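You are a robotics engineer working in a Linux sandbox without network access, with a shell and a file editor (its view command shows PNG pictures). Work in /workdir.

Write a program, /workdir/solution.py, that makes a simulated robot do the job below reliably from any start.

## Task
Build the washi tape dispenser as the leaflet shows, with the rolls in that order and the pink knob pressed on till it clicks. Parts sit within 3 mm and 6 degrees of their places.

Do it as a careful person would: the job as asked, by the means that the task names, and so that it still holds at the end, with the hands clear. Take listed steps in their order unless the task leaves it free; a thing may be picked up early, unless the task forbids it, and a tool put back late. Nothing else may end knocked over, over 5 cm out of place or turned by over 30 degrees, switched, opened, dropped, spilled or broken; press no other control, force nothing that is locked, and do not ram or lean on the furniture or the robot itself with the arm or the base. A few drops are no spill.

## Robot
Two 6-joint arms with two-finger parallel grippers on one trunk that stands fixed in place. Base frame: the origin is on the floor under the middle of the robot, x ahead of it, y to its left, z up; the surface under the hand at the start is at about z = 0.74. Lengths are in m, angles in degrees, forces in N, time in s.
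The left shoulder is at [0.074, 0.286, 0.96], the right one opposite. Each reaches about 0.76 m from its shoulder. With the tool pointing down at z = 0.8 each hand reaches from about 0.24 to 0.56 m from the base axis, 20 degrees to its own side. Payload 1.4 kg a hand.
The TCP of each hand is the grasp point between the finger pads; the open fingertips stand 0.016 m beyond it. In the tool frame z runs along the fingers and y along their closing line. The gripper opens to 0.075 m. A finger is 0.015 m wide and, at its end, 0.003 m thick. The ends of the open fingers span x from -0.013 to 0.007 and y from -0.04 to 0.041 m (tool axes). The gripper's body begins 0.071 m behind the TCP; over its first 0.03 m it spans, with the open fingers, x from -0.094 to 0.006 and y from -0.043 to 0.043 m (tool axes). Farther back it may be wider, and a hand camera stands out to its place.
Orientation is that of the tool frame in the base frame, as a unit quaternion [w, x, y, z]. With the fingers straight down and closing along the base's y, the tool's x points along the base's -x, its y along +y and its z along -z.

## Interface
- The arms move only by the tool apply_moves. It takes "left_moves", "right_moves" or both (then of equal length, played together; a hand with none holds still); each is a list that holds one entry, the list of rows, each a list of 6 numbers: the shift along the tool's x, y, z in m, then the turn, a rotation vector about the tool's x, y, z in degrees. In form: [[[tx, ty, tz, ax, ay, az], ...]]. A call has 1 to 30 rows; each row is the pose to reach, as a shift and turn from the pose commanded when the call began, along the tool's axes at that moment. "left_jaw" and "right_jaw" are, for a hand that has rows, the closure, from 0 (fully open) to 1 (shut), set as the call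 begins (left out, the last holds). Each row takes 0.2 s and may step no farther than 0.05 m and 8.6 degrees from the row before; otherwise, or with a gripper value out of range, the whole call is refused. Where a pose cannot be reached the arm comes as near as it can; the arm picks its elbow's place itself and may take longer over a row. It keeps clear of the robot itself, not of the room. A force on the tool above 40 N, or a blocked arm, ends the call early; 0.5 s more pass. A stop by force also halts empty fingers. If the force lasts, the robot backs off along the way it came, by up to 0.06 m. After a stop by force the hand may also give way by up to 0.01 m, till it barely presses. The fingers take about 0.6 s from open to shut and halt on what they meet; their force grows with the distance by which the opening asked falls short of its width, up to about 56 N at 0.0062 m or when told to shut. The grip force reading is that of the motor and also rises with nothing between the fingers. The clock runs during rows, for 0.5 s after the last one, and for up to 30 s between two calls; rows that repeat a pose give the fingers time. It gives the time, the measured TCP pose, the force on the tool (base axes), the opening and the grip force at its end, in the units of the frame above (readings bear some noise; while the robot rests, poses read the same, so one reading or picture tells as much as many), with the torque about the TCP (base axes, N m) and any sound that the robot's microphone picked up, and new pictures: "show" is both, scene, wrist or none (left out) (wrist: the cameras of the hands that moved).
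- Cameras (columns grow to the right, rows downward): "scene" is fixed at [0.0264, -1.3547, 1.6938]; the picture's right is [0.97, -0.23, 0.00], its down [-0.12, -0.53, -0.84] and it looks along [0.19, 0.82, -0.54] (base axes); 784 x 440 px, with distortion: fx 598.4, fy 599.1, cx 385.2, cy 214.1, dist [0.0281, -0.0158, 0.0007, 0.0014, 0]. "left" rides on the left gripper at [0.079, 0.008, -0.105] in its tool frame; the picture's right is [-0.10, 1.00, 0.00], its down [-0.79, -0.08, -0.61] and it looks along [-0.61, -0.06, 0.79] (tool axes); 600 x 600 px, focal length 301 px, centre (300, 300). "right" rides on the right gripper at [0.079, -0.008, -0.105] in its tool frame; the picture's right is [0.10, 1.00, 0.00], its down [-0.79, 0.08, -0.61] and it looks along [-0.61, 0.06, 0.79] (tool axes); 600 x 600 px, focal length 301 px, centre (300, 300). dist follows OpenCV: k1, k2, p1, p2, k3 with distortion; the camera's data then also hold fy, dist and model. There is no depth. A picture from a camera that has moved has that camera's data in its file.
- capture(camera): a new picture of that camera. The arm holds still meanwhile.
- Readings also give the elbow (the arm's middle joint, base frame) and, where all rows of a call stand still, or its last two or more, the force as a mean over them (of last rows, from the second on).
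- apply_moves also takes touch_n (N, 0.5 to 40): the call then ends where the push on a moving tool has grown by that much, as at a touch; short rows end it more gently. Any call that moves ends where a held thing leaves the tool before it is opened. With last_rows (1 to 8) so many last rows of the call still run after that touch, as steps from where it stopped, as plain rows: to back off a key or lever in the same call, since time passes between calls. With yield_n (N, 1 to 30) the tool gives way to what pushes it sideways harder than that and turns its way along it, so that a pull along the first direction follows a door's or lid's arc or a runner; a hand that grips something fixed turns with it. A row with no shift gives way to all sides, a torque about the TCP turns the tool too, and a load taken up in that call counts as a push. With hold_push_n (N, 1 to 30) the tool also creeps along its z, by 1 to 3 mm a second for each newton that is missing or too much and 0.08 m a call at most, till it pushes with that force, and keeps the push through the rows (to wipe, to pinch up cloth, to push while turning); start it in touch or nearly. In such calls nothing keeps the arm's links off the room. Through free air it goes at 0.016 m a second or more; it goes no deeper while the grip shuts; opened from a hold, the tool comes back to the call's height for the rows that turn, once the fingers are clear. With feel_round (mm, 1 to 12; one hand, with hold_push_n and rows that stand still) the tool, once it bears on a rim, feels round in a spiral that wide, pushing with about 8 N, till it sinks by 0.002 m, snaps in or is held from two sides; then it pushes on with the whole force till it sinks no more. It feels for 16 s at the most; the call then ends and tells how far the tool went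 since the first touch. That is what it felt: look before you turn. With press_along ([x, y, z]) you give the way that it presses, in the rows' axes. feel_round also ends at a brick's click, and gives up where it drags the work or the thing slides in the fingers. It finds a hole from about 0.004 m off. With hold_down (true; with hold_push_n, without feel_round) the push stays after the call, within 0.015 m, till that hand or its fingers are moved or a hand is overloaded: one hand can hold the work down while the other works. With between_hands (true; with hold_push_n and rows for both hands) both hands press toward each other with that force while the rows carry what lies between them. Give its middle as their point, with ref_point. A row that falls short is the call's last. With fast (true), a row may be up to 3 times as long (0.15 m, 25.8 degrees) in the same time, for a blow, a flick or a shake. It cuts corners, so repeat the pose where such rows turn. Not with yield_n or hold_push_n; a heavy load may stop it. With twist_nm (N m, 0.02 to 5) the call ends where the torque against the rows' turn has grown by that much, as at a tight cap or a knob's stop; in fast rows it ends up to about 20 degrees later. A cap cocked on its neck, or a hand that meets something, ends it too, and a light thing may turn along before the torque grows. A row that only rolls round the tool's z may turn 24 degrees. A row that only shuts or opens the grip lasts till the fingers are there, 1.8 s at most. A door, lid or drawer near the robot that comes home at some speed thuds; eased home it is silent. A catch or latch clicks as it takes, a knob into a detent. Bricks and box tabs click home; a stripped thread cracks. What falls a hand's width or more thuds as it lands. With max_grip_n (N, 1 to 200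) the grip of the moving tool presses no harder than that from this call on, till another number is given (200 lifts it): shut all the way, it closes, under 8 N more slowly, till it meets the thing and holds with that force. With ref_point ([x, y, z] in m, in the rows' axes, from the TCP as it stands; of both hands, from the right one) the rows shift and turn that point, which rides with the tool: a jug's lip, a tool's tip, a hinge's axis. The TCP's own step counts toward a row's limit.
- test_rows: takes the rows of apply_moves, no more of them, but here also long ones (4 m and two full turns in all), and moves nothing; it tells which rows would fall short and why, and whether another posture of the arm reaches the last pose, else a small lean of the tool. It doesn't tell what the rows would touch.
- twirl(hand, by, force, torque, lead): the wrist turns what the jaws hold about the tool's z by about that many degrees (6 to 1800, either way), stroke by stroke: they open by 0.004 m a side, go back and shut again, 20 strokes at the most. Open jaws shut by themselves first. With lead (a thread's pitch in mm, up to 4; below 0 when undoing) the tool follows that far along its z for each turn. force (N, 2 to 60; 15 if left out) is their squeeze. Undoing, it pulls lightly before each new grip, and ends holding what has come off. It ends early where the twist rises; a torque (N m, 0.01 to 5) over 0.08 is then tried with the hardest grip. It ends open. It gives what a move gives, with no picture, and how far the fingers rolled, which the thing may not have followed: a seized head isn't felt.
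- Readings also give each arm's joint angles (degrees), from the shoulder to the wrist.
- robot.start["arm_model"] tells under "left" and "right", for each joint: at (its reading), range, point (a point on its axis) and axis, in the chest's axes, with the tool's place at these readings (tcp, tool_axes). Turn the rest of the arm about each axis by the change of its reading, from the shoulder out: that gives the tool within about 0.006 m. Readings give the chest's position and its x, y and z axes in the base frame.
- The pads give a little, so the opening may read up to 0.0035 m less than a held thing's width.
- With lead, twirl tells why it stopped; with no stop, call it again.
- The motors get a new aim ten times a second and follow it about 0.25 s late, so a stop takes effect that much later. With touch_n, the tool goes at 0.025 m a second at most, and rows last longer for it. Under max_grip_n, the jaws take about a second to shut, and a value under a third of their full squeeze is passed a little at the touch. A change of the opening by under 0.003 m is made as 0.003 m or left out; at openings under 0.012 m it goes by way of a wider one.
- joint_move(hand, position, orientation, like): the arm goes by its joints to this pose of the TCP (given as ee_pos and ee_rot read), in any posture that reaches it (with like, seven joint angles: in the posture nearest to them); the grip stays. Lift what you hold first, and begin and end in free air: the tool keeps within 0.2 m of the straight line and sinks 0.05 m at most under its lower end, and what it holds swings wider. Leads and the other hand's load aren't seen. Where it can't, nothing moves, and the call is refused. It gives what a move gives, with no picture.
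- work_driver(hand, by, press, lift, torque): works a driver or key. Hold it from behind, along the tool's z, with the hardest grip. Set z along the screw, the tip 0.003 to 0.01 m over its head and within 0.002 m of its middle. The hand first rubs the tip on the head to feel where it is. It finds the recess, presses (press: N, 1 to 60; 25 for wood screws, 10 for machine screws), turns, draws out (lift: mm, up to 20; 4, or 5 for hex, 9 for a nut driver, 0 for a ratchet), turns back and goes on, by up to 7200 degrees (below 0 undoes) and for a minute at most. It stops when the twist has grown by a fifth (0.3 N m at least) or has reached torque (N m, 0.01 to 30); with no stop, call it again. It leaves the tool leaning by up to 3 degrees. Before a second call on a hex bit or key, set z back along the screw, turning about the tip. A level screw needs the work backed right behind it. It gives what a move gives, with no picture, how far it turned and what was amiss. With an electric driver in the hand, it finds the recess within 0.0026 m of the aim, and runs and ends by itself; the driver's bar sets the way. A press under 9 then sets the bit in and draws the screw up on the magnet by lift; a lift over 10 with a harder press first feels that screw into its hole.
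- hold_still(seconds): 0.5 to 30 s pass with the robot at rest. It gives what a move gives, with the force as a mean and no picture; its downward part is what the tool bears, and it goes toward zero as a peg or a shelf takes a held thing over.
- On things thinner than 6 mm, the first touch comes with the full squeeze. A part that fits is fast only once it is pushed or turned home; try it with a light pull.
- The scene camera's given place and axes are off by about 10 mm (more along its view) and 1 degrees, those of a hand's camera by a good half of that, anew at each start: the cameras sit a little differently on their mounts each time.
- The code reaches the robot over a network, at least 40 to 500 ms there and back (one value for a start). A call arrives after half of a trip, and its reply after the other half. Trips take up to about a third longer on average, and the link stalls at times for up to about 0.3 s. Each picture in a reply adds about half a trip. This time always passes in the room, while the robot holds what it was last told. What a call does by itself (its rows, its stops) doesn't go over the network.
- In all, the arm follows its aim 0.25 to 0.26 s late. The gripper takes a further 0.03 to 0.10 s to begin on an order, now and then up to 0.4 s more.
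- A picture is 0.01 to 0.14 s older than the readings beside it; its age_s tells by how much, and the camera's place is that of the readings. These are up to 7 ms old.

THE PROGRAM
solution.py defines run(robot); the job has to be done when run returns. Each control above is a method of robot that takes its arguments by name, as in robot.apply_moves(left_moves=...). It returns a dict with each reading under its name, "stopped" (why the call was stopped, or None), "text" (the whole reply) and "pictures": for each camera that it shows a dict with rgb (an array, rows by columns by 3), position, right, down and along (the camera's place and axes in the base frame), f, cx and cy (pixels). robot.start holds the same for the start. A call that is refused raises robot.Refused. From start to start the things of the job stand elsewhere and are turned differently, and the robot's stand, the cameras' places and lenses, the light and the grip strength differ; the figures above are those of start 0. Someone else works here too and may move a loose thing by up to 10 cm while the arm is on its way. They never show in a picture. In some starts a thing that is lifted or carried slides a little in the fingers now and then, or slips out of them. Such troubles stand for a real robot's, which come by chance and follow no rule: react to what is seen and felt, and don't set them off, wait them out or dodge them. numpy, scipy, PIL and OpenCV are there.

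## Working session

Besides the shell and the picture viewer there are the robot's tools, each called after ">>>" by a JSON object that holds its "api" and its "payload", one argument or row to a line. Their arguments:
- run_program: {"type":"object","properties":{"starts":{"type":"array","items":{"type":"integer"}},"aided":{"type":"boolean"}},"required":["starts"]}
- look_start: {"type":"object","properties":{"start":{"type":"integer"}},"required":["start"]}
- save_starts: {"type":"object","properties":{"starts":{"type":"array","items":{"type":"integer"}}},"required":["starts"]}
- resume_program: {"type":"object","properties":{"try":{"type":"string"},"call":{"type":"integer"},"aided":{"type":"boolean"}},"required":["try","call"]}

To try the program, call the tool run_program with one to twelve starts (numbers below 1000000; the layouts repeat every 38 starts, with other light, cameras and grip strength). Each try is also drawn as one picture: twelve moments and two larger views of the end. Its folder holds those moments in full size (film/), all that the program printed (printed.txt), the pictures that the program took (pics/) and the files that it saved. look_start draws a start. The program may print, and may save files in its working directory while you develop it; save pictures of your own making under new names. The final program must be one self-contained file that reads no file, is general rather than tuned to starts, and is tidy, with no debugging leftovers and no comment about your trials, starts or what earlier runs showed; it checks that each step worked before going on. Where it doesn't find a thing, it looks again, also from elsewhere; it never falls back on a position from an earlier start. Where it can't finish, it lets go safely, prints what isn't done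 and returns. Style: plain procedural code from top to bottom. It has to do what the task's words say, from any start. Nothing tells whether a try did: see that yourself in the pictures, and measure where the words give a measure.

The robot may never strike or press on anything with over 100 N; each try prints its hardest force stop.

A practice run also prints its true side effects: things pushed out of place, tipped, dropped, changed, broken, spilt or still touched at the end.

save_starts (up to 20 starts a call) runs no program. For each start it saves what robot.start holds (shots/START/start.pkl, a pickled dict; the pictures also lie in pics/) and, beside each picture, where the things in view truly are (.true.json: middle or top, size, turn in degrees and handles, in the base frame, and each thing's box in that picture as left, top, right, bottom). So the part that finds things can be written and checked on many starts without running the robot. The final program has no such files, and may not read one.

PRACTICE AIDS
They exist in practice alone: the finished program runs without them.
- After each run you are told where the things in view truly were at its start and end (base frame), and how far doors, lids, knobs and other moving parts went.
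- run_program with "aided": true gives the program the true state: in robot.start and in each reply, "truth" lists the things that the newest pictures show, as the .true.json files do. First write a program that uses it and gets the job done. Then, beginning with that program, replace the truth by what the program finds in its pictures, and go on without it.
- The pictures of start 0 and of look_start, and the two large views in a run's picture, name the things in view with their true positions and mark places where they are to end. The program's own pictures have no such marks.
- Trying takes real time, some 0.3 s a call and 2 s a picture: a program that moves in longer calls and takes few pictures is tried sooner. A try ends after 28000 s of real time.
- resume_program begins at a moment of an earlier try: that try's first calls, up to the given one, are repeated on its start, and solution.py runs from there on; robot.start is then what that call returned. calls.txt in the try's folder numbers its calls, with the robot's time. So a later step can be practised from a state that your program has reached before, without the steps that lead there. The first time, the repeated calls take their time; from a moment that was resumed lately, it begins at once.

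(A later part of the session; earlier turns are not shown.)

```bash
cd /workdir && ls && wc -l src/*.py exp/*.py && cat build.py resume.py && cat src/a_math.py src/b_shapes.py src/c_parts.py
```

```text
__pycache__
ba.py
build.py
cal.py
crop.py
dev.py
e.py
exp
fing.py
fing2.py
geo2.py
geo3.py
geo4.py
kin.py
layouts.pkl
lib.py
mont.py
off.py
old
parts.py
pics
resume.py
runs
shots
show.py
solution.py
src
start0
v
vis.py
  106 src/a_math.py
  135 src/b_shapes.py
   97 src/c_parts.py
  266 src/d_world.py
  228 src/e_vision.py
  205 src/f_survey.py
   92 src/g_plan.py
  222 src/h_hands.py
   41 src/z_debug.py
   55 exp/a.py
   37 exp/closeup.py
   23 exp/feel.py
    6 exp/first.py
   35 exp/nudge.py
   21 exp/rep.py
    7 exp/seat.py
    5 exp/survey.py
 1581 total
import sys,glob
parts=sorted(glob.glob('/workdir/src/[a-y]_*.py'))+['/workdir/src/z_debug.py']
s=''.join(open(p).read() for p in parts)
open('/workdir/lib.py','w').write(s)
if len(sys.argv)>1: s+='\n\n'+open(sys.argv[1]).read()
else: s+='\n\n_run = run\ndef run(robot):\n    _run(Counting(robot))\n'
open('/workdir/solution.py','w').write(s)
# resume.py run statefile exp : builds solution.py with an embedded state
import sys,pickle,subprocess,base64
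run,st,exp=sys.argv[1:4]
subprocess.run(['python3','build.py',exp])
s=pickle.load(open(f'runs/{run}/{st}.pkl','rb')); s.pop('view',None)
open('solution.py','a').write('''

STATE=pickle.loads(__import__('base64').b64decode(%r))
def restore(robot):
    K={"base": BASE, "dowel": DOWEL, "left cheek": CHEEK, "right cheek": CHEEK, "bar": BAR, "knob": KNOB, **ROLLS}
    things.update({k:dict(t,kind=K[k]) for k,t in STATE['things'].items()})
    arms.update({h:dict(a,views=[]) for h,a in STATE['arms'].items()})
    fixtures[:]=[(globals()[k],T) for k,T in STATE['fixtures']]
    return Counting(robot)
''' % base64.b64encode(pickle.dumps(s)))
print('calls',s.get('calls'))
"""Builds the washi tape dispenser: cheeks, rolls, dowel, knob and tear bar, in the leaflet's order."""
import cv2
import numpy as np
from scipy.optimize import least_squares
from scipy.spatial import ConvexHull
from scipy.spatial.transform import Rotation

MM = 1e-3
DEG = np.pi / 180
HANDS = ("left", "right")
SIDE = {"left": 1, "right": -1}
OTHER = {"left": "right", "right": "left"}


# ---------------------------------------------------------------- poses (4 x 4, also in stacks)

def shift(x=0.0, y=0.0, z=0.0):
    x, y, z = np.broadcast_arrays(x, y, z)
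    T = np.tile(np.eye(4), x.shape + (1, 1))
    T[..., :3, 3] = np.stack([x, y, z], -1)
    return T


def turn(axis, angle):
    i, j = (axis + 1) % 3, (axis + 2) % 3
    T = np.tile(np.eye(4), np.shape(angle) + (1, 1))
    T[..., i, i] = T[..., j, j] = np.cos(angle)
    T[..., j, i] = np.sin(angle)
    T[..., i, j] = -np.sin(angle)
    return T


def rx(degrees):
    return turn(0, np.asarray(degrees) * DEG)


def ry(degrees):
    return turn(1, np.asarray(degrees) * DEG)


def rz(degrees):
    return turn(2, np.asarray(degrees) * DEG)


def inv(T):
    return np.linalg.inv(T)


def pose(x):
    """Pose from a shift and a rotation vector."""
    T = shift(*x[:3])
    T[:3, :3] = Rotation.from_rotvec(x[3:]).as_matrix()
    return T


def unpose(T):
    return np.concatenate([T[..., :3, 3], Rotation.from_matrix(T[..., :3, :3]).as_rotvec()], -1)


def carry(T, points):
    return points @ np.swapaxes(T[..., :3, :3], -1, -2) + T[..., None, :3, 3]


def products(A, B):
    """Every pose of A times every pose of B."""
    return (A.reshape(-1, 1, 4, 4) @ B.reshape(1, -1, 4, 4)).reshape(-1, 4, 4)


def between(A, B, n):
    """n poses on the straight way from A to B, B being the last."""
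    x = unpose(inv(A) @ B)
    return np.array([A @ pose(x * k / n) for k in range(1, n + 1)])


# ---------------------------------------------------------------- arms

UPPER_ARM, FOREARM, ELBOW_BEND = 0.264, 0.25224, 13.76 * DEG
SHOULDER_OUT, WRIST_LINK, TCP_FROM_WRIST = 0.02, 0.074, np.array([0.044, 0, 0.1663])
LOW = np.array([-140, -88, 22, -88, -88, -118]) * DEG
HIGH = np.array([140, 118, 175, 88, 88, 118]) * DEG
DOWN = ry(180)

arms = {}


def links(q):
    """Elbow, forearm's end, wrist and tool for joint angles q, seen from the arm's foot."""
    q = np.moveaxis(q, -1, 0)
    elbow = turn(2, q[0]) @ shift(SHOULDER_OUT) @ turn(1, q[1]) @ shift(z=UPPER_ARM)
    forearm = elbow @ turn(1, q[2] - ELBOW_BEND) @ shift(z=FOREARM)
    wrist = forearm @ turn(1, q[3] + ELBOW_BEND) @ shift(z=WRIST_LINK) @ DOWN
    return elbow, forearm, wrist, wrist @ turn(0, q[4]) @ turn(2, q[5]) @ DOWN @ shift(*TCP_FROM_WRIST)


def angles(T):
    """Joint angles that put the tool at T, seen from the arm's foot."""
    w = T[..., :3, 3] - T[..., :3, :3] @ TCP_FROM_WRIST
    swing = np.arctan2(w[..., 1], w[..., 0])
    R = turn(2, -swing) @ T @ DOWN
    pitch = np.arctan2(R[..., 0, 2], R[..., 2, 2])
    out = np.hypot(w[..., 0], w[..., 1]) - SHOULDER_OUT + WRIST_LINK * np.sin(pitch)
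    up = w[..., 2] + WRIST_LINK * np.cos(pitch)
    bend = np.arccos(np.clip((out**2 + up**2 - UPPER_ARM**2 - FOREARM**2) / (2 * UPPER_ARM * FOREARM), -1, 1))
    lift = np.arctan2(out, up) - np.arctan2(FOREARM * np.sin(bend), UPPER_ARM + FOREARM * np.cos(bend))
    return np.stack([swing, lift, bend + ELBOW_BEND, pitch + np.pi - lift - bend - ELBOW_BEND,
                     np.arcsin(np.clip(-R[..., 1, 2], -1, 1)), np.arctan2(R[..., 1, 0], R[..., 1, 1])], -1)


# ---------------------------------------------------------------- shapes (given in mm, kept in m)

def hull(corners):
    """Convex shape: its faces as A p <= b, and its edges."""
    corners = np.array(corners, float) * MM
    found = ConvexHull(corners)
    planes, lines = found.equations, []
    for i, (triangle, neighbours) in enumerate(zip(found.simplices, found.neighbors)):
        for k, j in enumerate(neighbours):
            if j > i and planes[i, :3] @ planes[j, :3] < 0.999:
                lines.append(corners[np.delete(triangle, k)])
    planes = np.unique(planes.round(7), axis=0)
    middle = corners.mean(0)
    return dict(A=planes[:, :3], b=-planes[:, 3], lines=np.array(lines), rims=(), origin=np.zeros(3), corners=corners,
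                middle=middle, radius=np.linalg.norm(corners - middle, axis=1).max())


def box(xs, ys, zs):
    return hull([(x, y, z) for x in xs for y in ys for z in zs])


def drum(radius, y0, y1, taper=0.0):
    """Cylinder about the y axis; its radius at y0 is less by the taper."""
    rims = np.array([(radius - taper, y0), (radius, y1)])
    shape = hull([(r * np.cos(t), y, r * np.sin(t)) for t in np.arange(24) * 15 * DEG for r, y in rims])
    return dict(shape, lines=np.zeros((0, 2, 3)), rims=rims * MM, corners=shape["corners"][np.arange(48) % 4 < 2])


def solid(shape, colour, *holes):
    return dict(shape, colour=np.log(np.array(colour, float)), holes=holes)


def moved(shape, by):
    return dict(shape, b=shape["b"] + shape["A"] @ by, holes=[moved(hole, by) for hole in shape.get("holes", ())],
                **{key: shape[key] + by for key in ("lines", "origin", "corners", "middle")})


def outline(solids, gap, eye=None):
    """Points along all edges and their directions; seen from an eye, the flanks of cylinders too."""
    lines, points, tangents = [], [], []
    for body in solids:
        for shape in (body, *body["holes"]):
            lines += list(shape["lines"])
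            for r, y in shape["rims"]:
                t = np.linspace(0, 2 * np.pi, int(2 * np.pi * r / gap) + 4, endpoint=False)
                points.append(shape["origin"] + np.c_[r * np.cos(t), 0 * t + y, r * np.sin(t)])
                tangents.append(np.c_[-np.sin(t), 0 * t, np.cos(t)])
        if eye is not None and len(body["rims"]):
            x, _, z = eye - body["origin"]
            for t in np.arctan2(z, x) + np.array([1, -1]) * np.arccos(min(1, body["rims"][1, 0] / np.hypot(x, z))):
                lines.append(body["origin"] + [[r * np.cos(t), y, r * np.sin(t)] for r, y in body["rims"]])
    for a, b in lines:
        length = np.linalg.norm(b - a)
        n = max(1, int(length / gap))
        points.append(a + np.outer(np.arange(n) + 0.5, b - a) / n)
        tangents.append(np.tile((b - a) / length, (n, 1)))
    return np.vstack(points), np.vstack(tangents)


def skin(solids, gap):
    """Points that stand for some solids in collision checks."""
    return np.vstack([outline(solids, gap)[0]] + [body["corners"] for body in solids])


def outside(shape, points):
    return (points @ shape["A"].T - shape["b"]).max(-1)


def passage(shape, eye, rays, grow=0.0):
    """Where rays enter and leave a convex shape, and by which faces."""
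    slope = rays @ shape["A"].T
    slope[abs(slope) < 1e-9] = 1e-9
    t = (shape["b"] + grow - shape["A"] @ eye) / slope
    enter, leave = np.where(slope < 0, t, -np.inf), np.where(slope > 0, t, np.inf)
    return enter.max(1), leave.min(1), enter.argmax(1), leave.argmin(1)


def cast(scene, eye, rays):
    """Depth, log colour and index of what rays meet in a scene, which is a list of (solids, pose)."""
    depth, owner = np.full(len(rays), np.inf), np.full(len(rays), -1)
    colour = np.tile(np.log(WOOD), (len(rays), 1))
    for index, (solids, T) in enumerate(scene):
        R = T[:3, :3]
        start, ways = R.T @ (eye - T[:3, 3]), rays @ R
        for body in solids:
            to = body["middle"] - start
            i = np.flatnonzero(to @ to - (ways @ to) ** 2 < body["radius"] ** 2)
            if not len(i):
                continue
            t, leave, face, _ = passage(body, start, ways[i])
            normal = body["A"][face]
            for hole in body["holes"]:
                t0, t1, _, face = passage(hole, start, ways[i], 1e-6)
                through = (t0 <= t) & (t < t1)
                t, normal = np.where(through, t1, t), np.where(through[:, None], -hole["A"][face], normal)
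            hit = (t > 0) & (t < leave) & (t < depth[i])
            light = np.interp(normal[hit] @ R[2], [-1, 0, 1], [0.35, 0.48, 1]) if body["colour"].max() > 4 else 1
            depth[i[hit]], owner[i[hit]] = t[hit], index
            colour[i[hit]] = body["colour"] + np.log(light)[..., None]
    return depth, colour, owner


# ---------------------------------------------------------------- the hand and the room

WALNUT, WOOD, SLATE, WHITE, BLACK = (115, 80, 62), (178, 142, 98), (73, 82, 96), (195, 184, 174), (30, 30, 30)
FULL_OPENING = 0.075

FINGER_CUTS = [[(-6.8, 0.1, 16), (4.7, 0.1, 16), (5.3, 2.7, 16), (-6.8, 2.7, 16)],
               [(-29.9, 0.7, -11), (5.0, 0.1, -11), (5.3, 7.5, -11), (-29.9, 5, -11)],
               [(-46.6, 2.1, -29), (5.2, 0.1, -45), (5.5, 21.5, -45), (-46.6, 12, -29)],
               [(-95, 2, -52), (-95, 2, -64), (5.2, 0.1, -64), (5.5, 26, -64), (-95, 22, -64)]]
FINGERS = {s: [solid(hull(np.array(a + b) * [1, s, 1]), BLACK) for a, b in zip(FINGER_CUTS, FINGER_CUTS[1:])]
           for s in (1, -1)}
PALM = [solid(box((-95, 9), (-46, 46), (-101, -63)), BLACK), solid(box((-74, -14), (-30, 30), (-196, -101)), BLACK),
        solid(box((0, 70), (-14, 14), (-112, -92)), BLACK), solid(box((68, 94), (-20, 20), (-126, -100)), BLACK)]
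WRIST = [solid(box((-90, 40), (-32, 32), (-32, 105)), BLACK)]
ARM_LINK = [solid(box((-70, 30), (-32, 32), (-270, 30)), WHITE)]
FINGER_SKIN = {s: np.vstack([skin(FINGERS[s][:2], 7 * MM), skin(FINGERS[s][2:], 20 * MM)]) for s in (1, -1)}
PALM_SKIN, WRIST_SKIN, LINK_SKIN = skin(PALM, 20 * MM), skin(WRIST, 35 * MM), skin(ARM_LINK, 50 * MM)

PLATFORM = [solid(box((-100, 150), (-430, 430), (-200, -85)), BLACK)]
TABLE = [solid(box((-450, 600), (-800, 800), (-100, -10)), WOOD)]
BOARD = [solid(box((-211, 119), (-400, 400), (-10, -4)), SLATE)]
LEAFLET = [solid(hull([(x, y, z) for y in (-500, 500) for x, z in ((140, -6), (320, 270), (400, 270), (400, -6))]), WHITE)]
BOARD_TOP, BOARD_THICKNESS = 0.746, 6 * MM


def hand_scene(tool, width):
    return [(FINGERS[s], tool @ shift(y=s * width / 2)) for s in (1, -1)] + [(PALM, tool)]


def hand_skin(width):
    return np.vstack([FINGER_SKIN[s] + [0, s * width / 2, 0] for s in (1, -1)] + [PALM_SKIN])


# ---------------------------------------------------------------- the parts
# Each has its own frame, with the axes that it has in the finished dispenser: x ahead, y left, z up.

ROLL_COLOURS = dict(red=(150, 41, 38), orange=(190, 95, 39), yellow=(186, 152, 44),
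                    green=(60, 109, 53), blue=(60, 97, 152), purple=(92, 54, 117))
PINK = (180, 71, 113)
AXLE_X, AXLE_Z, POCKET_PITCH, CHEEK_Y, SLOT_X, FLOOR_Z = 14.1 * MM, 38.4 * MM, 21 * MM, 73 * MM, -33.05 * MM, 3.8 * MM
SPINS = ry(np.arange(0, 360, 15))
UP = (0, 0, 0.035)


def grasp(frame, width, depth, cost, final=True):
    """Tool pose with the fingertips reaching depth past the frame's origin. Only a final grasp suits the part's goal."""
    return dict(tool=frame @ shift(0.5 * MM, 0, (depth - 16) * MM), width=width * MM, cost=cost, final=final)


def grasps_across(diameter, tip_y, tilts, final=()):
    """Grasps of a drum across its diameter from its -y end; the lowest fingertip corner stays short of tip_y."""
    found = []
    for tilt in tilts:
        corner = 3 * np.cos(tilt * DEG) + 6 * abs(np.sin(tilt * DEG))
        frame = shift(y=(tip_y - corner) * MM) @ rx(-90) @ ry(-tilt)
        found.append(grasp(frame, diameter, 3, abs(tilt - 10) / 60, tilt in final))
    return found


def kind(solids, colour, rests, yaws, **more):
    """All that is known of a kind of part.

    rests, yaws: how it may lie about. stands: how it may be set down for a new grasp. approach: where it comes to
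    its goal from. tenon: the axis along its foot, half the foot's length, the foot's z, its depth and its tilt at entry.
    """
    points = skin(solids, 8 * MM)
    inner = np.random.default_rng(0).uniform(points.min(0), points.max(0), (3000, 3))
    within = [np.all([outside(body, inner) < -1.2 * MM] + [outside(hole, inner) > 2 * MM for hole in body["holes"]], 0)
              for body in solids]
    return dict(solids=solids, colour=colour, rests=rests, yaws=yaws, skin=points, inner=inner[np.any(within, 0)][:240],
                hollow=colour in ROLL_COLOURS.values(), approach=UP, hands=HANDS) | more


BASE = kind(
    [solid(box((-50, 50), (-92, 92), (0, 15.8)), WALNUT, box((-40.4, -25.7), (-65.4, 65.4), (3.8, 15.8)),
           *[box((-1.3, 29.5), (y - 5.35, y + 5.35), (3.8, 15.8)) for y in (-73, 73)])]
    + [solid(box(xs, (-64.8, 64.8), (15.8, 25)), WALNUT) for xs in ((-11.7, -5.7), (33.9, 39.9))]
    + [solid(box((-5.7, 33.9), (y - 2, y + 2), (15.8, 27.3)), WALNUT) for y in range(-63, 64, 21)],
    WALNUT, [shift()], [np.arange(-10, 11, 5)])

CHEEK = kind(
    [solid(box((-26, 26), (-5, 5), (-22.5, 19.5)), WOOD, drum(10.5, -5, 5)),
     solid(box((-15, 15), (-5, 5), (-33.5, -22.5)), WOOD)],
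    WOOD, [shift(z=34 * MM), shift(z=5 * MM) @ rx(90)], [np.arange(0, 180, 10), np.arange(0, 360, 15)],
    symmetries=rz([0, 180]), squeeze=45, tenon=(0, 15 * MM, -33.5 * MM, 11 * MM, 9),
    grasps=[grasp(shift(x=-12 * MM * np.sin(t * DEG), z=10 * MM) @ ry(-t) @ DOWN, 10, 8, abs(t - 20) / 60) for t in (-15, 0, 12, 22, 32, 40)]
    + [grasp(shift(y=-2 * s * MM, z=-4 * MM) @ rx(-90 * s) @ rz(90) @ ry(-t), 52, 3 - abs(t) / 12, 1, False)
       for s in (1, -1) for t in (-35, 0, 30, 45, 54)],
    stands=[(shift(z=5 * MM) @ rx(90), range(0, 360, 45)), (shift(z=33.5 * MM), range(0, 180, 30))])

ROLLS = {name: kind(
    [solid(drum(22.5, -7.5, 7.5), colour, drum(16.1, -7.5, 7.5)), solid(drum(16.1, -7.5, 7.5), WHITE, drum(14.4, -7.5, 7.5))],
    colour, [shift(z=7.5 * MM) @ rx(-90), shift(z=22.5 * MM)], [[0], np.arange(0, 180, 15)],
    symmetries=products(SPINS, rz([0, 180])), squeeze=20, tenon=(0, 0, -22.5 * MM, 11.5 * MM, 0),
    grasps=grasps_across(45, 4.5, (-35, -15, 0, 15, 30, 40, 45, 50, 54)) + [grasp(shift(z=22.5 * MM) @ DOWN, 15, 9, 0)],
    stands=[(shift(z=7.5 * MM) @ rx(-90), [0]), (shift(z=22.5 * MM), range(0, 180, 30))])
    for name, colour in ROLL_COLOURS.items()}

DOWEL = kind(
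    [solid(drum(*size), WOOD) for size in ((14.3, 75, 92.5), (9.8, -77, 75), (9.8, -81.3, -77, 2), (4.2, -90.5, -81.3), (4.2, -92.5, -90.5, 0.9))],
    WOOD, [shift(z=21 * MM), shift(z=12 * MM) @ rx(1.5)], [np.arange(0, 360, 4)] * 2,
    symmetries=SPINS, squeeze=56, approach=(0, 0.18, 0), hands=["left"],
    grasps=[grasp(shift(y=y * MM) @ rx(-t) @ rz(-90) @ DOWN, 28.6, 5, abs(t - 33) / 10) for t, y in ((25, 91), (33, 89), (42, 88))],
    stands=[(shift(z=12 * MM) @ rx(1.5), range(0, 360, 45))])

KNOB = kind(
    [solid(drum(14.25, -8.75, 8.75), PINK)],
    PINK, [shift(z=8.75 * MM) @ rx(-90), shift(z=14.25 * MM)], [[0], np.arange(0, 180, 15)],
    symmetries=SPINS, squeeze=56, approach=(0, -0.03, 0), hands=["right"],
    grasps=grasps_across(28.5, 5, (-35, -15, 0, 15, 30, 40, 45, 50, 54), (40, 45, 50, 54)),
    stands=[(shift(z=8.75 * MM) @ rx(-90), [0])])

BAR = kind(
    [solid(box((-7, 7), (-65, 65), (-14, 14)), WHITE), solid(hull([(x, y, z) for y in (-65, 65) for x, z in ((-2.9, 14), (2.9, 14), (0, 19.5))]), WHITE)],
    WHITE, [shift(z=14 * MM), shift(z=7 * MM) @ ry(90)], [np.arange(0, 180, 5), np.arange(0, 360, 5)],
    symmetries=rz([0, 180]), squeeze=45, tenon=(1, 65 * MM, -14 * MM, 12 * MM, 4),
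    grasps=[grasp(shift(y=y * MM, z=9 * MM) @ rx(-t) @ rz(-90) @ DOWN, 14, 5, abs(y) / 50 + abs(t) / 60)
            for y in (-55, -30, 0, 30, 55) for t in (-30, -15, 0, 15, 30, 45)]
    + [grasp(shift(-1 * MM, y * MM, 2.7 * MM) @ ry(90) @ rz(90 * s) @ ry(-t), 33.5, 5, 1, False)
       for y in (-40, 40) for s in (1, -1) for t in (-20, 0, 20, 40)],
    stands=[(shift(z=14 * MM), range(0, 180, 30)), (shift(z=7 * MM) @ ry(90), range(0, 360, 60)), (shift(z=65 * MM) @ rx(90), range(0, 360, 45))])

GOALS = {"left cheek": shift(AXLE_X, CHEEK_Y, AXLE_Z), "right cheek": shift(AXLE_X, -CHEEK_Y, AXLE_Z),
         **{name: shift(AXLE_X, (2.5 - k) * POCKET_PITCH, AXLE_Z) for k, name in enumerate(ROLLS)},
         "dowel": shift(AXLE_X, 3 * MM, AXLE_Z), "knob": shift(AXLE_X, -87.1 * MM, AXLE_Z), "bar": shift(SLOT_X, 0, 17.8 * MM)}

CHEEK_HOLDER = [solid(box((-30, 30), (-15, 15), (-34.5, -22.5)), (60, 68, 80))]
DOWEL_RESTS = [solid(box((-16, 16), (y - 6, y + 6), (-21, -6)), (50, 56, 66)) for y in (-50, 50)]
```

```bash
cd /workdir && cat src/d_world.py src/z_debug.py
```

```text
# ---------------------------------------------------------------- what is known of the room

things = {}    # name: its kind, what it is on (a hand, the base or None for the table) and its pose there
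fixtures = []  # (solids, pose) of all that stays where it is


def tool_at(hand, q):
    """Where the tool truly is at the joint angles q."""
    arm = arms[hand]
    return arm["true_foot"] @ links(q + arm["offsets"])[3]


def angles_for(hand, T):
    arm = arms[hand]
    return angles(inv(arm["true_foot"]) @ T) - arm["offsets"]


def tool(hand):
    return tool_at(hand, arms[hand]["q"])


def leeway(hand, q):
    """Degrees to the nearest joint limit; below zero where the pose is out of reach."""
    stretched = q[..., 2] + arms[hand]["offsets"][2] - LOW[2]
    return np.minimum(np.minimum(q - LOW, HIGH - q).min(-1), stretched) / DEG


def frame_of(holder):
    return np.eye(4) if holder is None else things["base"]["pose"] if holder == "base" else tool(holder)


def where(name):
    thing = things[name]
    return frame_of(thing["on"]) @ thing["pose"]


def record(name, T, on=None):
    things[name].update(on=on, pose=inv(frame_of(on)) @ T)


def held_by(hand):
    return next((name for name, thing in things.items() if thing["on"] == hand), None)


def lose(name):
    things[name].update(last=where(name)[:3, 3], on=None, pose=None)


def arm_scene(hand, q, width):
    arm = arms[hand]
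    elbow, forearm, wrist, T = [arm["true_foot"] @ link for link in links(q + arm["offsets"])]
    return hand_scene(T, width) + [(WRIST, wrist), (ARM_LINK, forearm), (ARM_LINK, elbow)]


def room(*without):
    """The scene without the arms and without the named things."""
    return fixtures + [(thing["kind"]["solids"], where(name)) for name, thing in things.items()
                       if name not in without and thing["pose"] is not None]


def obstacles(hand, *without):
    """All that this arm has to keep clear of."""
    other = arms[OTHER[hand]]
    return room(*without, held_by(hand)) + arm_scene(OTHER[hand], other["q"], other["width"])


def clearance(points, scene, enough=0.04):
    """How near each set of points (..., n, 3) comes to the scene."""
    flat = points.reshape(-1, 3)
    gap = np.full(len(flat), enough)
    low, high = flat.min(0), flat.max(0)
    for solids, T in scene:
        for body in solids:
            corners = carry(T, body["corners"])
            a, b = corners.min(0) - enough, corners.max(0) + enough
            if (a < high).all() and (b > low).all():
                i = np.flatnonzero(((flat > a) & (flat < b)).all(1))
                gap[i] = np.minimum(gap[i], outside(body, (flat[i] - T[:3, 3]) @ T[:3, :3]))
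    return gap.reshape(points.shape[:-1])


def hand_clearance(tools, width, scene):
    """The hand's least gap to the scene, less an allowance that grows with the distance from the fingertips."""
    points = hand_skin(width)
    allowance = 0.06 * np.hypot(points[:, 0], points[:, 2] - 0.016)
    return (clearance(carry(tools, points), scene) - allowance).min(-1)


def arm_clearance(hand, q, width, scene, load=None):
    """The same for the whole arm at the joint angles q, with the points of what it holds."""
    arm = arms[hand]
    _, forearm, wrist, tools = [arm["true_foot"] @ link for link in links(q + arm["offsets"])]
    points = np.concatenate([carry(wrist, WRIST_SKIN), carry(forearm, LINK_SKIN)], -2)
    gap = np.minimum(hand_clearance(tools, width, scene), clearance(points, scene).min(-1) - 0.01)
    return gap if load is None else np.minimum(gap, clearance(carry(tools, load), scene).min(-1))


def load_of(hand):
    held = things.get(held_by(hand))
    return held and carry(held["pose"], held["kind"]["skin"])


# ---------------------------------------------------------------- moving

FRICTION = np.array([0.29, 0.40, 0.25, 0.28, 0.22, 0.22]) * DEG  # by so much a joint trails its aim
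BACKLASH = np.array([0.12, 0, 0, 0, 0, 0]) * DEG


class Failed(Exception):
    """A step did not work."""


def read_pose(reply, hand):
    w, x, y, z = reply[hand + "_ee_rot"]
    T = shift(*reply[hand + "_ee_pos"])
    T[:3, :3] = Rotation.from_quat([x, y, z, w]).as_matrix()
    return T


def read_camera(picture):
    T = shift(*picture["position"])
    T[:3, :3] = Rotation.from_matrix(np.c_[picture["right"], picture["down"], picture["along"]]).as_matrix()
    return T


def note(reply):
    """Takes in the readings of a reply. A picture's data give the tool's turn with more digits."""
    for hand, arm in arms.items():
        T = read_pose(reply, hand)
        if hand in reply["pictures"]:
            T[:3, :3] = read_camera(reply["pictures"][hand])[:3, :3] @ arm["given_mount"][:3, :3].T
        arm["motors"] = angles(inv(arm["foot"]) @ T)
        arm["q"] = np.clip(arm["q"], arm["motors"] - BACKLASH, arm["motors"] + BACKLASH)
        arm["width"] = reply[hand + "_gripper_width"]
        arm["force"] = np.array(reply[hand + "_contact_force"])


def take_aim(robot, hand):
    """Commands the arm to be where it is, so that the commanded pose is known."""
    arm = arms[hand]
    T = arm["foot"] @ links(arm["motors"])[3]
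    x, y, z, w = Rotation.from_matrix(T[:3, :3]).as_quat().tolist()
    arm["aim"] = arm["motors"]
    try:
        note(robot.joint_move(hand=hand, position=T[:3, 3].tolist(), orientation=[w, x, y, z]))
    except robot.Refused:
        pass


def send(robot, hand, aims, pace=1.0, rest=1, **options):
    """Sends the arm's aim through these joint angles. Returns the last reply."""
    arm = arms[hand]
    way = [arm["aim"]]
    for aim in aims:
        for n in range(1, 200):
            steps = np.linspace(way[-1], aim, n + 1)
            poses = links(steps)[3]
            moves = unpose(inv(poses[:-1]) @ poses[1:]) / ([0.046] * 3 + [8 * DEG] * 3)
            if max(np.linalg.norm(moves.reshape(-1, 3), axis=1).max(), abs(aim - way[-1]).max() / n / (8 * DEG)) <= pace:
                break
        way += list(steps[1:])
    way = np.array(way[1:] + way[-1:] * rest)
    for first in range(0, len(way), 30):
        part = way[first:first + 30]
        rows = unpose(inv(links(arm["aim"])[3]) @ links(part)[3]) / ([1] * 3 + [DEG] * 3)
        reply = robot.apply_moves(**{hand + "_moves": [rows.tolist()]}, **options)
        arm["aim"] = part[-1]
        note(reply)
        log_reply(hand, reply)
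        if reply["stopped"]:
            arm["aim"] = arm["motors"]
        name = held_by(hand)
        if name and (arm["width"] < things[name]["width"] - 5 * MM or "left the tool" in str(reply["stopped"])):
            lose(name)
            raise Failed(f"the {name} slipped out of the fingers")
        if reply["stopped"]:
            break
    return reply


def follow(robot, hand, path, **options):
    """Moves the joints along a path, aiming ahead by what their friction holds back."""
    arm = arms[hand]
    q, lead, aims = arm["q"], arm["aim"] - arm["q"], []
    for target in path:
        way = np.sign(target - q) * (abs(target - q) > 0.03 * DEG)
        lead = np.clip(np.where(way * lead < FRICTION * abs(way), way * FRICTION, lead), -2 * FRICTION, 2 * FRICTION)
        aims.append(target + lead)
        q = target
    return send(robot, hand, aims, **options)


def slide(robot, hand, T, **options):
    """Moves the tool in a straight line."""
    start = tool(hand)
    x = unpose(inv(start) @ T)
    path = angles_for(hand, between(start, T, int(np.linalg.norm(x[:3]) / 0.02 + np.linalg.norm(x[3:]) / 0.1) + 1))
    if leeway(hand, path).min() < min(-3, leeway(hand, arms[hand]["q"]) - 1):
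        raise Failed("out of reach")
    return follow(robot, hand, path, **options)


def settle(robot, hand, T, within=0.7 * MM, tries=4):
    """Nudges the tool till the readings show it at T."""
    for _ in range(tries):
        if np.linalg.norm((tool(hand) - T)[:3, 3]) < within:
            return
        slide(robot, hand, T)


def set_jaw(robot, hand, width, force=None):
    """Opens the fingers to a width; with a force, shuts them on what is between them."""
    options = {hand + "_jaw": float(np.clip(1 - width / FULL_OPENING, 0, 1)), "max_grip_n": force or 200}
    return send(robot, hand, [arms[hand]["aim"]], rest=5 if force else 1, **options)


def route(hand, goal):
    """Joint angles to pass through on a clear way to the joint angles goal."""
    arm = arms[hand]
    start, scene, load = arm["q"], obstacles(hand), load_of(hand)
    ends = np.array([start, goal])
    end_gaps = arm_clearance(hand, ends, arm["width"], scene, load)
    tools = tool_at(hand, ends)
    raised = [angles_for(hand, shift(z=up) @ tools) for up in (0.03, 0.07, 0.12)]
    backed = [angles_for(hand, tools @ shift(z=-back)) for back in (0.04, 0.09)]
    ways = [[]] + [[(q[0] + q[1]) / 2] for q in raised] + [list(q) for q in raised + backed]
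    ways += [[a[0], b[1]] for a in raised + backed for b in raised + backed if a is not b]
    ways += [[q[0], arm["park"], q[1]] for q in raised + backed]
    best_gap, best = -1, None
    for way in ways:
        stops = np.array([start, *way, goal])
        if way and leeway(hand, stops[1:-1]).min() < 0:
            continue
        q = np.vstack([np.linspace(a, b, int(abs(b - a).max() / (2.5 * DEG)) + 3) for a, b in zip(stops, stops[1:])])
        away = np.linalg.norm(tool_at(hand, q)[:, None, :3, 3] - tools[:, :3, 3], axis=2)
        wanted = np.minimum(0.018, (end_gaps - MM + 0.15 * away).min(1))
        gap = (arm_clearance(hand, q, arm["width"], scene, load) - wanted).min()
        if gap > best_gap:
            best_gap, best = gap, stops[1:]
        if gap >= 0:
            break
    if best_gap < -0.008:
        raise Failed("no clear way")
    return best


def travel(robot, hand, T):
    """Takes the tool to T, clear of all that is known."""
    goal = angles_for(hand, T)
    if leeway(hand, goal) < -1:
        raise Failed("out of reach")
    reply = follow(robot, hand, route(hand, goal))
    if not reply["stopped"] and abs(arms[hand]["motors"] - goal).max() > DEG:
        reply = send(robot, hand, [arms[hand]["aim"]])
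    if reply["stopped"]:
        raise Failed("stopped on the way: " + reply["stopped"])
    if np.linalg.norm((tool(hand) - T)[:3, 3]) > 0.01:
        take_aim(robot, hand)
        raise Failed("the arm fell short")


def park(robot, hand):
    if abs(arms[hand]["q"] - arms[hand]["park"]).max() > 3 * DEG:
        travel(robot, hand, tool_at(hand, arms[hand]["park"]))


# DEBUG
import pickle, time, os
np.set_printoptions(precision=2, suppress=True, linewidth=200)
DBG = dict(n=0, f=None, t0=time.time(), clock=0, calls=0, truth={})
def log(*a):
    if DBG['f'] is None: DBG['f'] = open('log.txt', 'w', buffering=1)
    print(f"[{DBG['calls']} {DBG['clock']:.0f}s {time.time()-DBG['t0']:.0f}r]", *[round(float(x), 2) if isinstance(x, (float, np.floating)) else x for x in a], file=DBG['f'])
def log_reply(hand, reply):
    DBG['clock'] = reply['clock']
    extra = [l for l in reply['text'].split('\n') if not l.startswith(('left_', 'right_', 'chest', 'clock', 'left joints allow', 'right joints allow', 'stops so far'))]
    if extra: log('TEXT', hand, extra)
    a = arms[hand]
    with open('moves.txt', 'a') as f: print(DBG['calls'], hand, *np.r_[a['motors'] / DEG, (a['aim'] - a['motors']) / DEG, a['force'], reply[hand + '_torque'], tool(hand)[:3, 3] / MM, a['width'] / MM, reply[hand + '_grasp_force']].round(2), file=f)
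    for k in reply:
        if 'sound' in k or 'heard' in k: log('KEY', k, reply[k])
def log_view(view):
    view['n'] = DBG['n']; DBG['n'] += 1
    log('VIEW', view['n'], view['hand'])
    cv2.imwrite(f"v{view['n']:03d}.jpg", view['image'][::-1, ::-1, ::-1].clip(0, 255).astype(np.uint8), [1, 95])
    state = dict(view={k: v for k, v in view.items() if k != 'image'}, things={n: {k: v for k, v in t.items() if k != 'kind'} for n, t in things.items()},
                 arms={h: {k: v for k, v in a.items() if k != 'views'} for h, a in arms.items()}, fixtures=[([k for k, v in globals().items() if v is s][0], T) for s, T in fixtures], calls=DBG['calls'])
    pickle.dump(state, open(f"v{view['n']:03d}.pkl", 'wb'))
    return view
def log_fit(view, T, points, good):
    if 'n' not in view: return
    with open(f"v{view['n']:03d}.fit", 'ab') as f: pickle.dump((pixels(view, carry(inv(view['camera']) @ T, points)), good), f)
def dp(T): return unpose(T) / ([MM] * 3 + [DEG] * 3)
def dump_state():
    pickle.dump(dict(things={n: {k: v for k, v in t.items() if k != 'kind'} for n, t in things.items()}, arms={h: {k: v for k, v in a.items() if k != 'views'} for h, a in arms.items()},
                fixtures=[([k for k, v in globals().items() if v is s][0], T) for s, T in fixtures]), open(f"state{DBG['calls']:03d}.pkl", 'wb'))
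    log('STATE', DBG['calls'])
class Counting:
    def __init__(s, r): s.r = r; s.start = r.start; s.Refused = r.Refused
    def __getattr__(s, k):
        f = getattr(s.r, k)
        def g(*a, **b):
            DBG['calls'] += 1
            return f(*a, **b)
        return g
```

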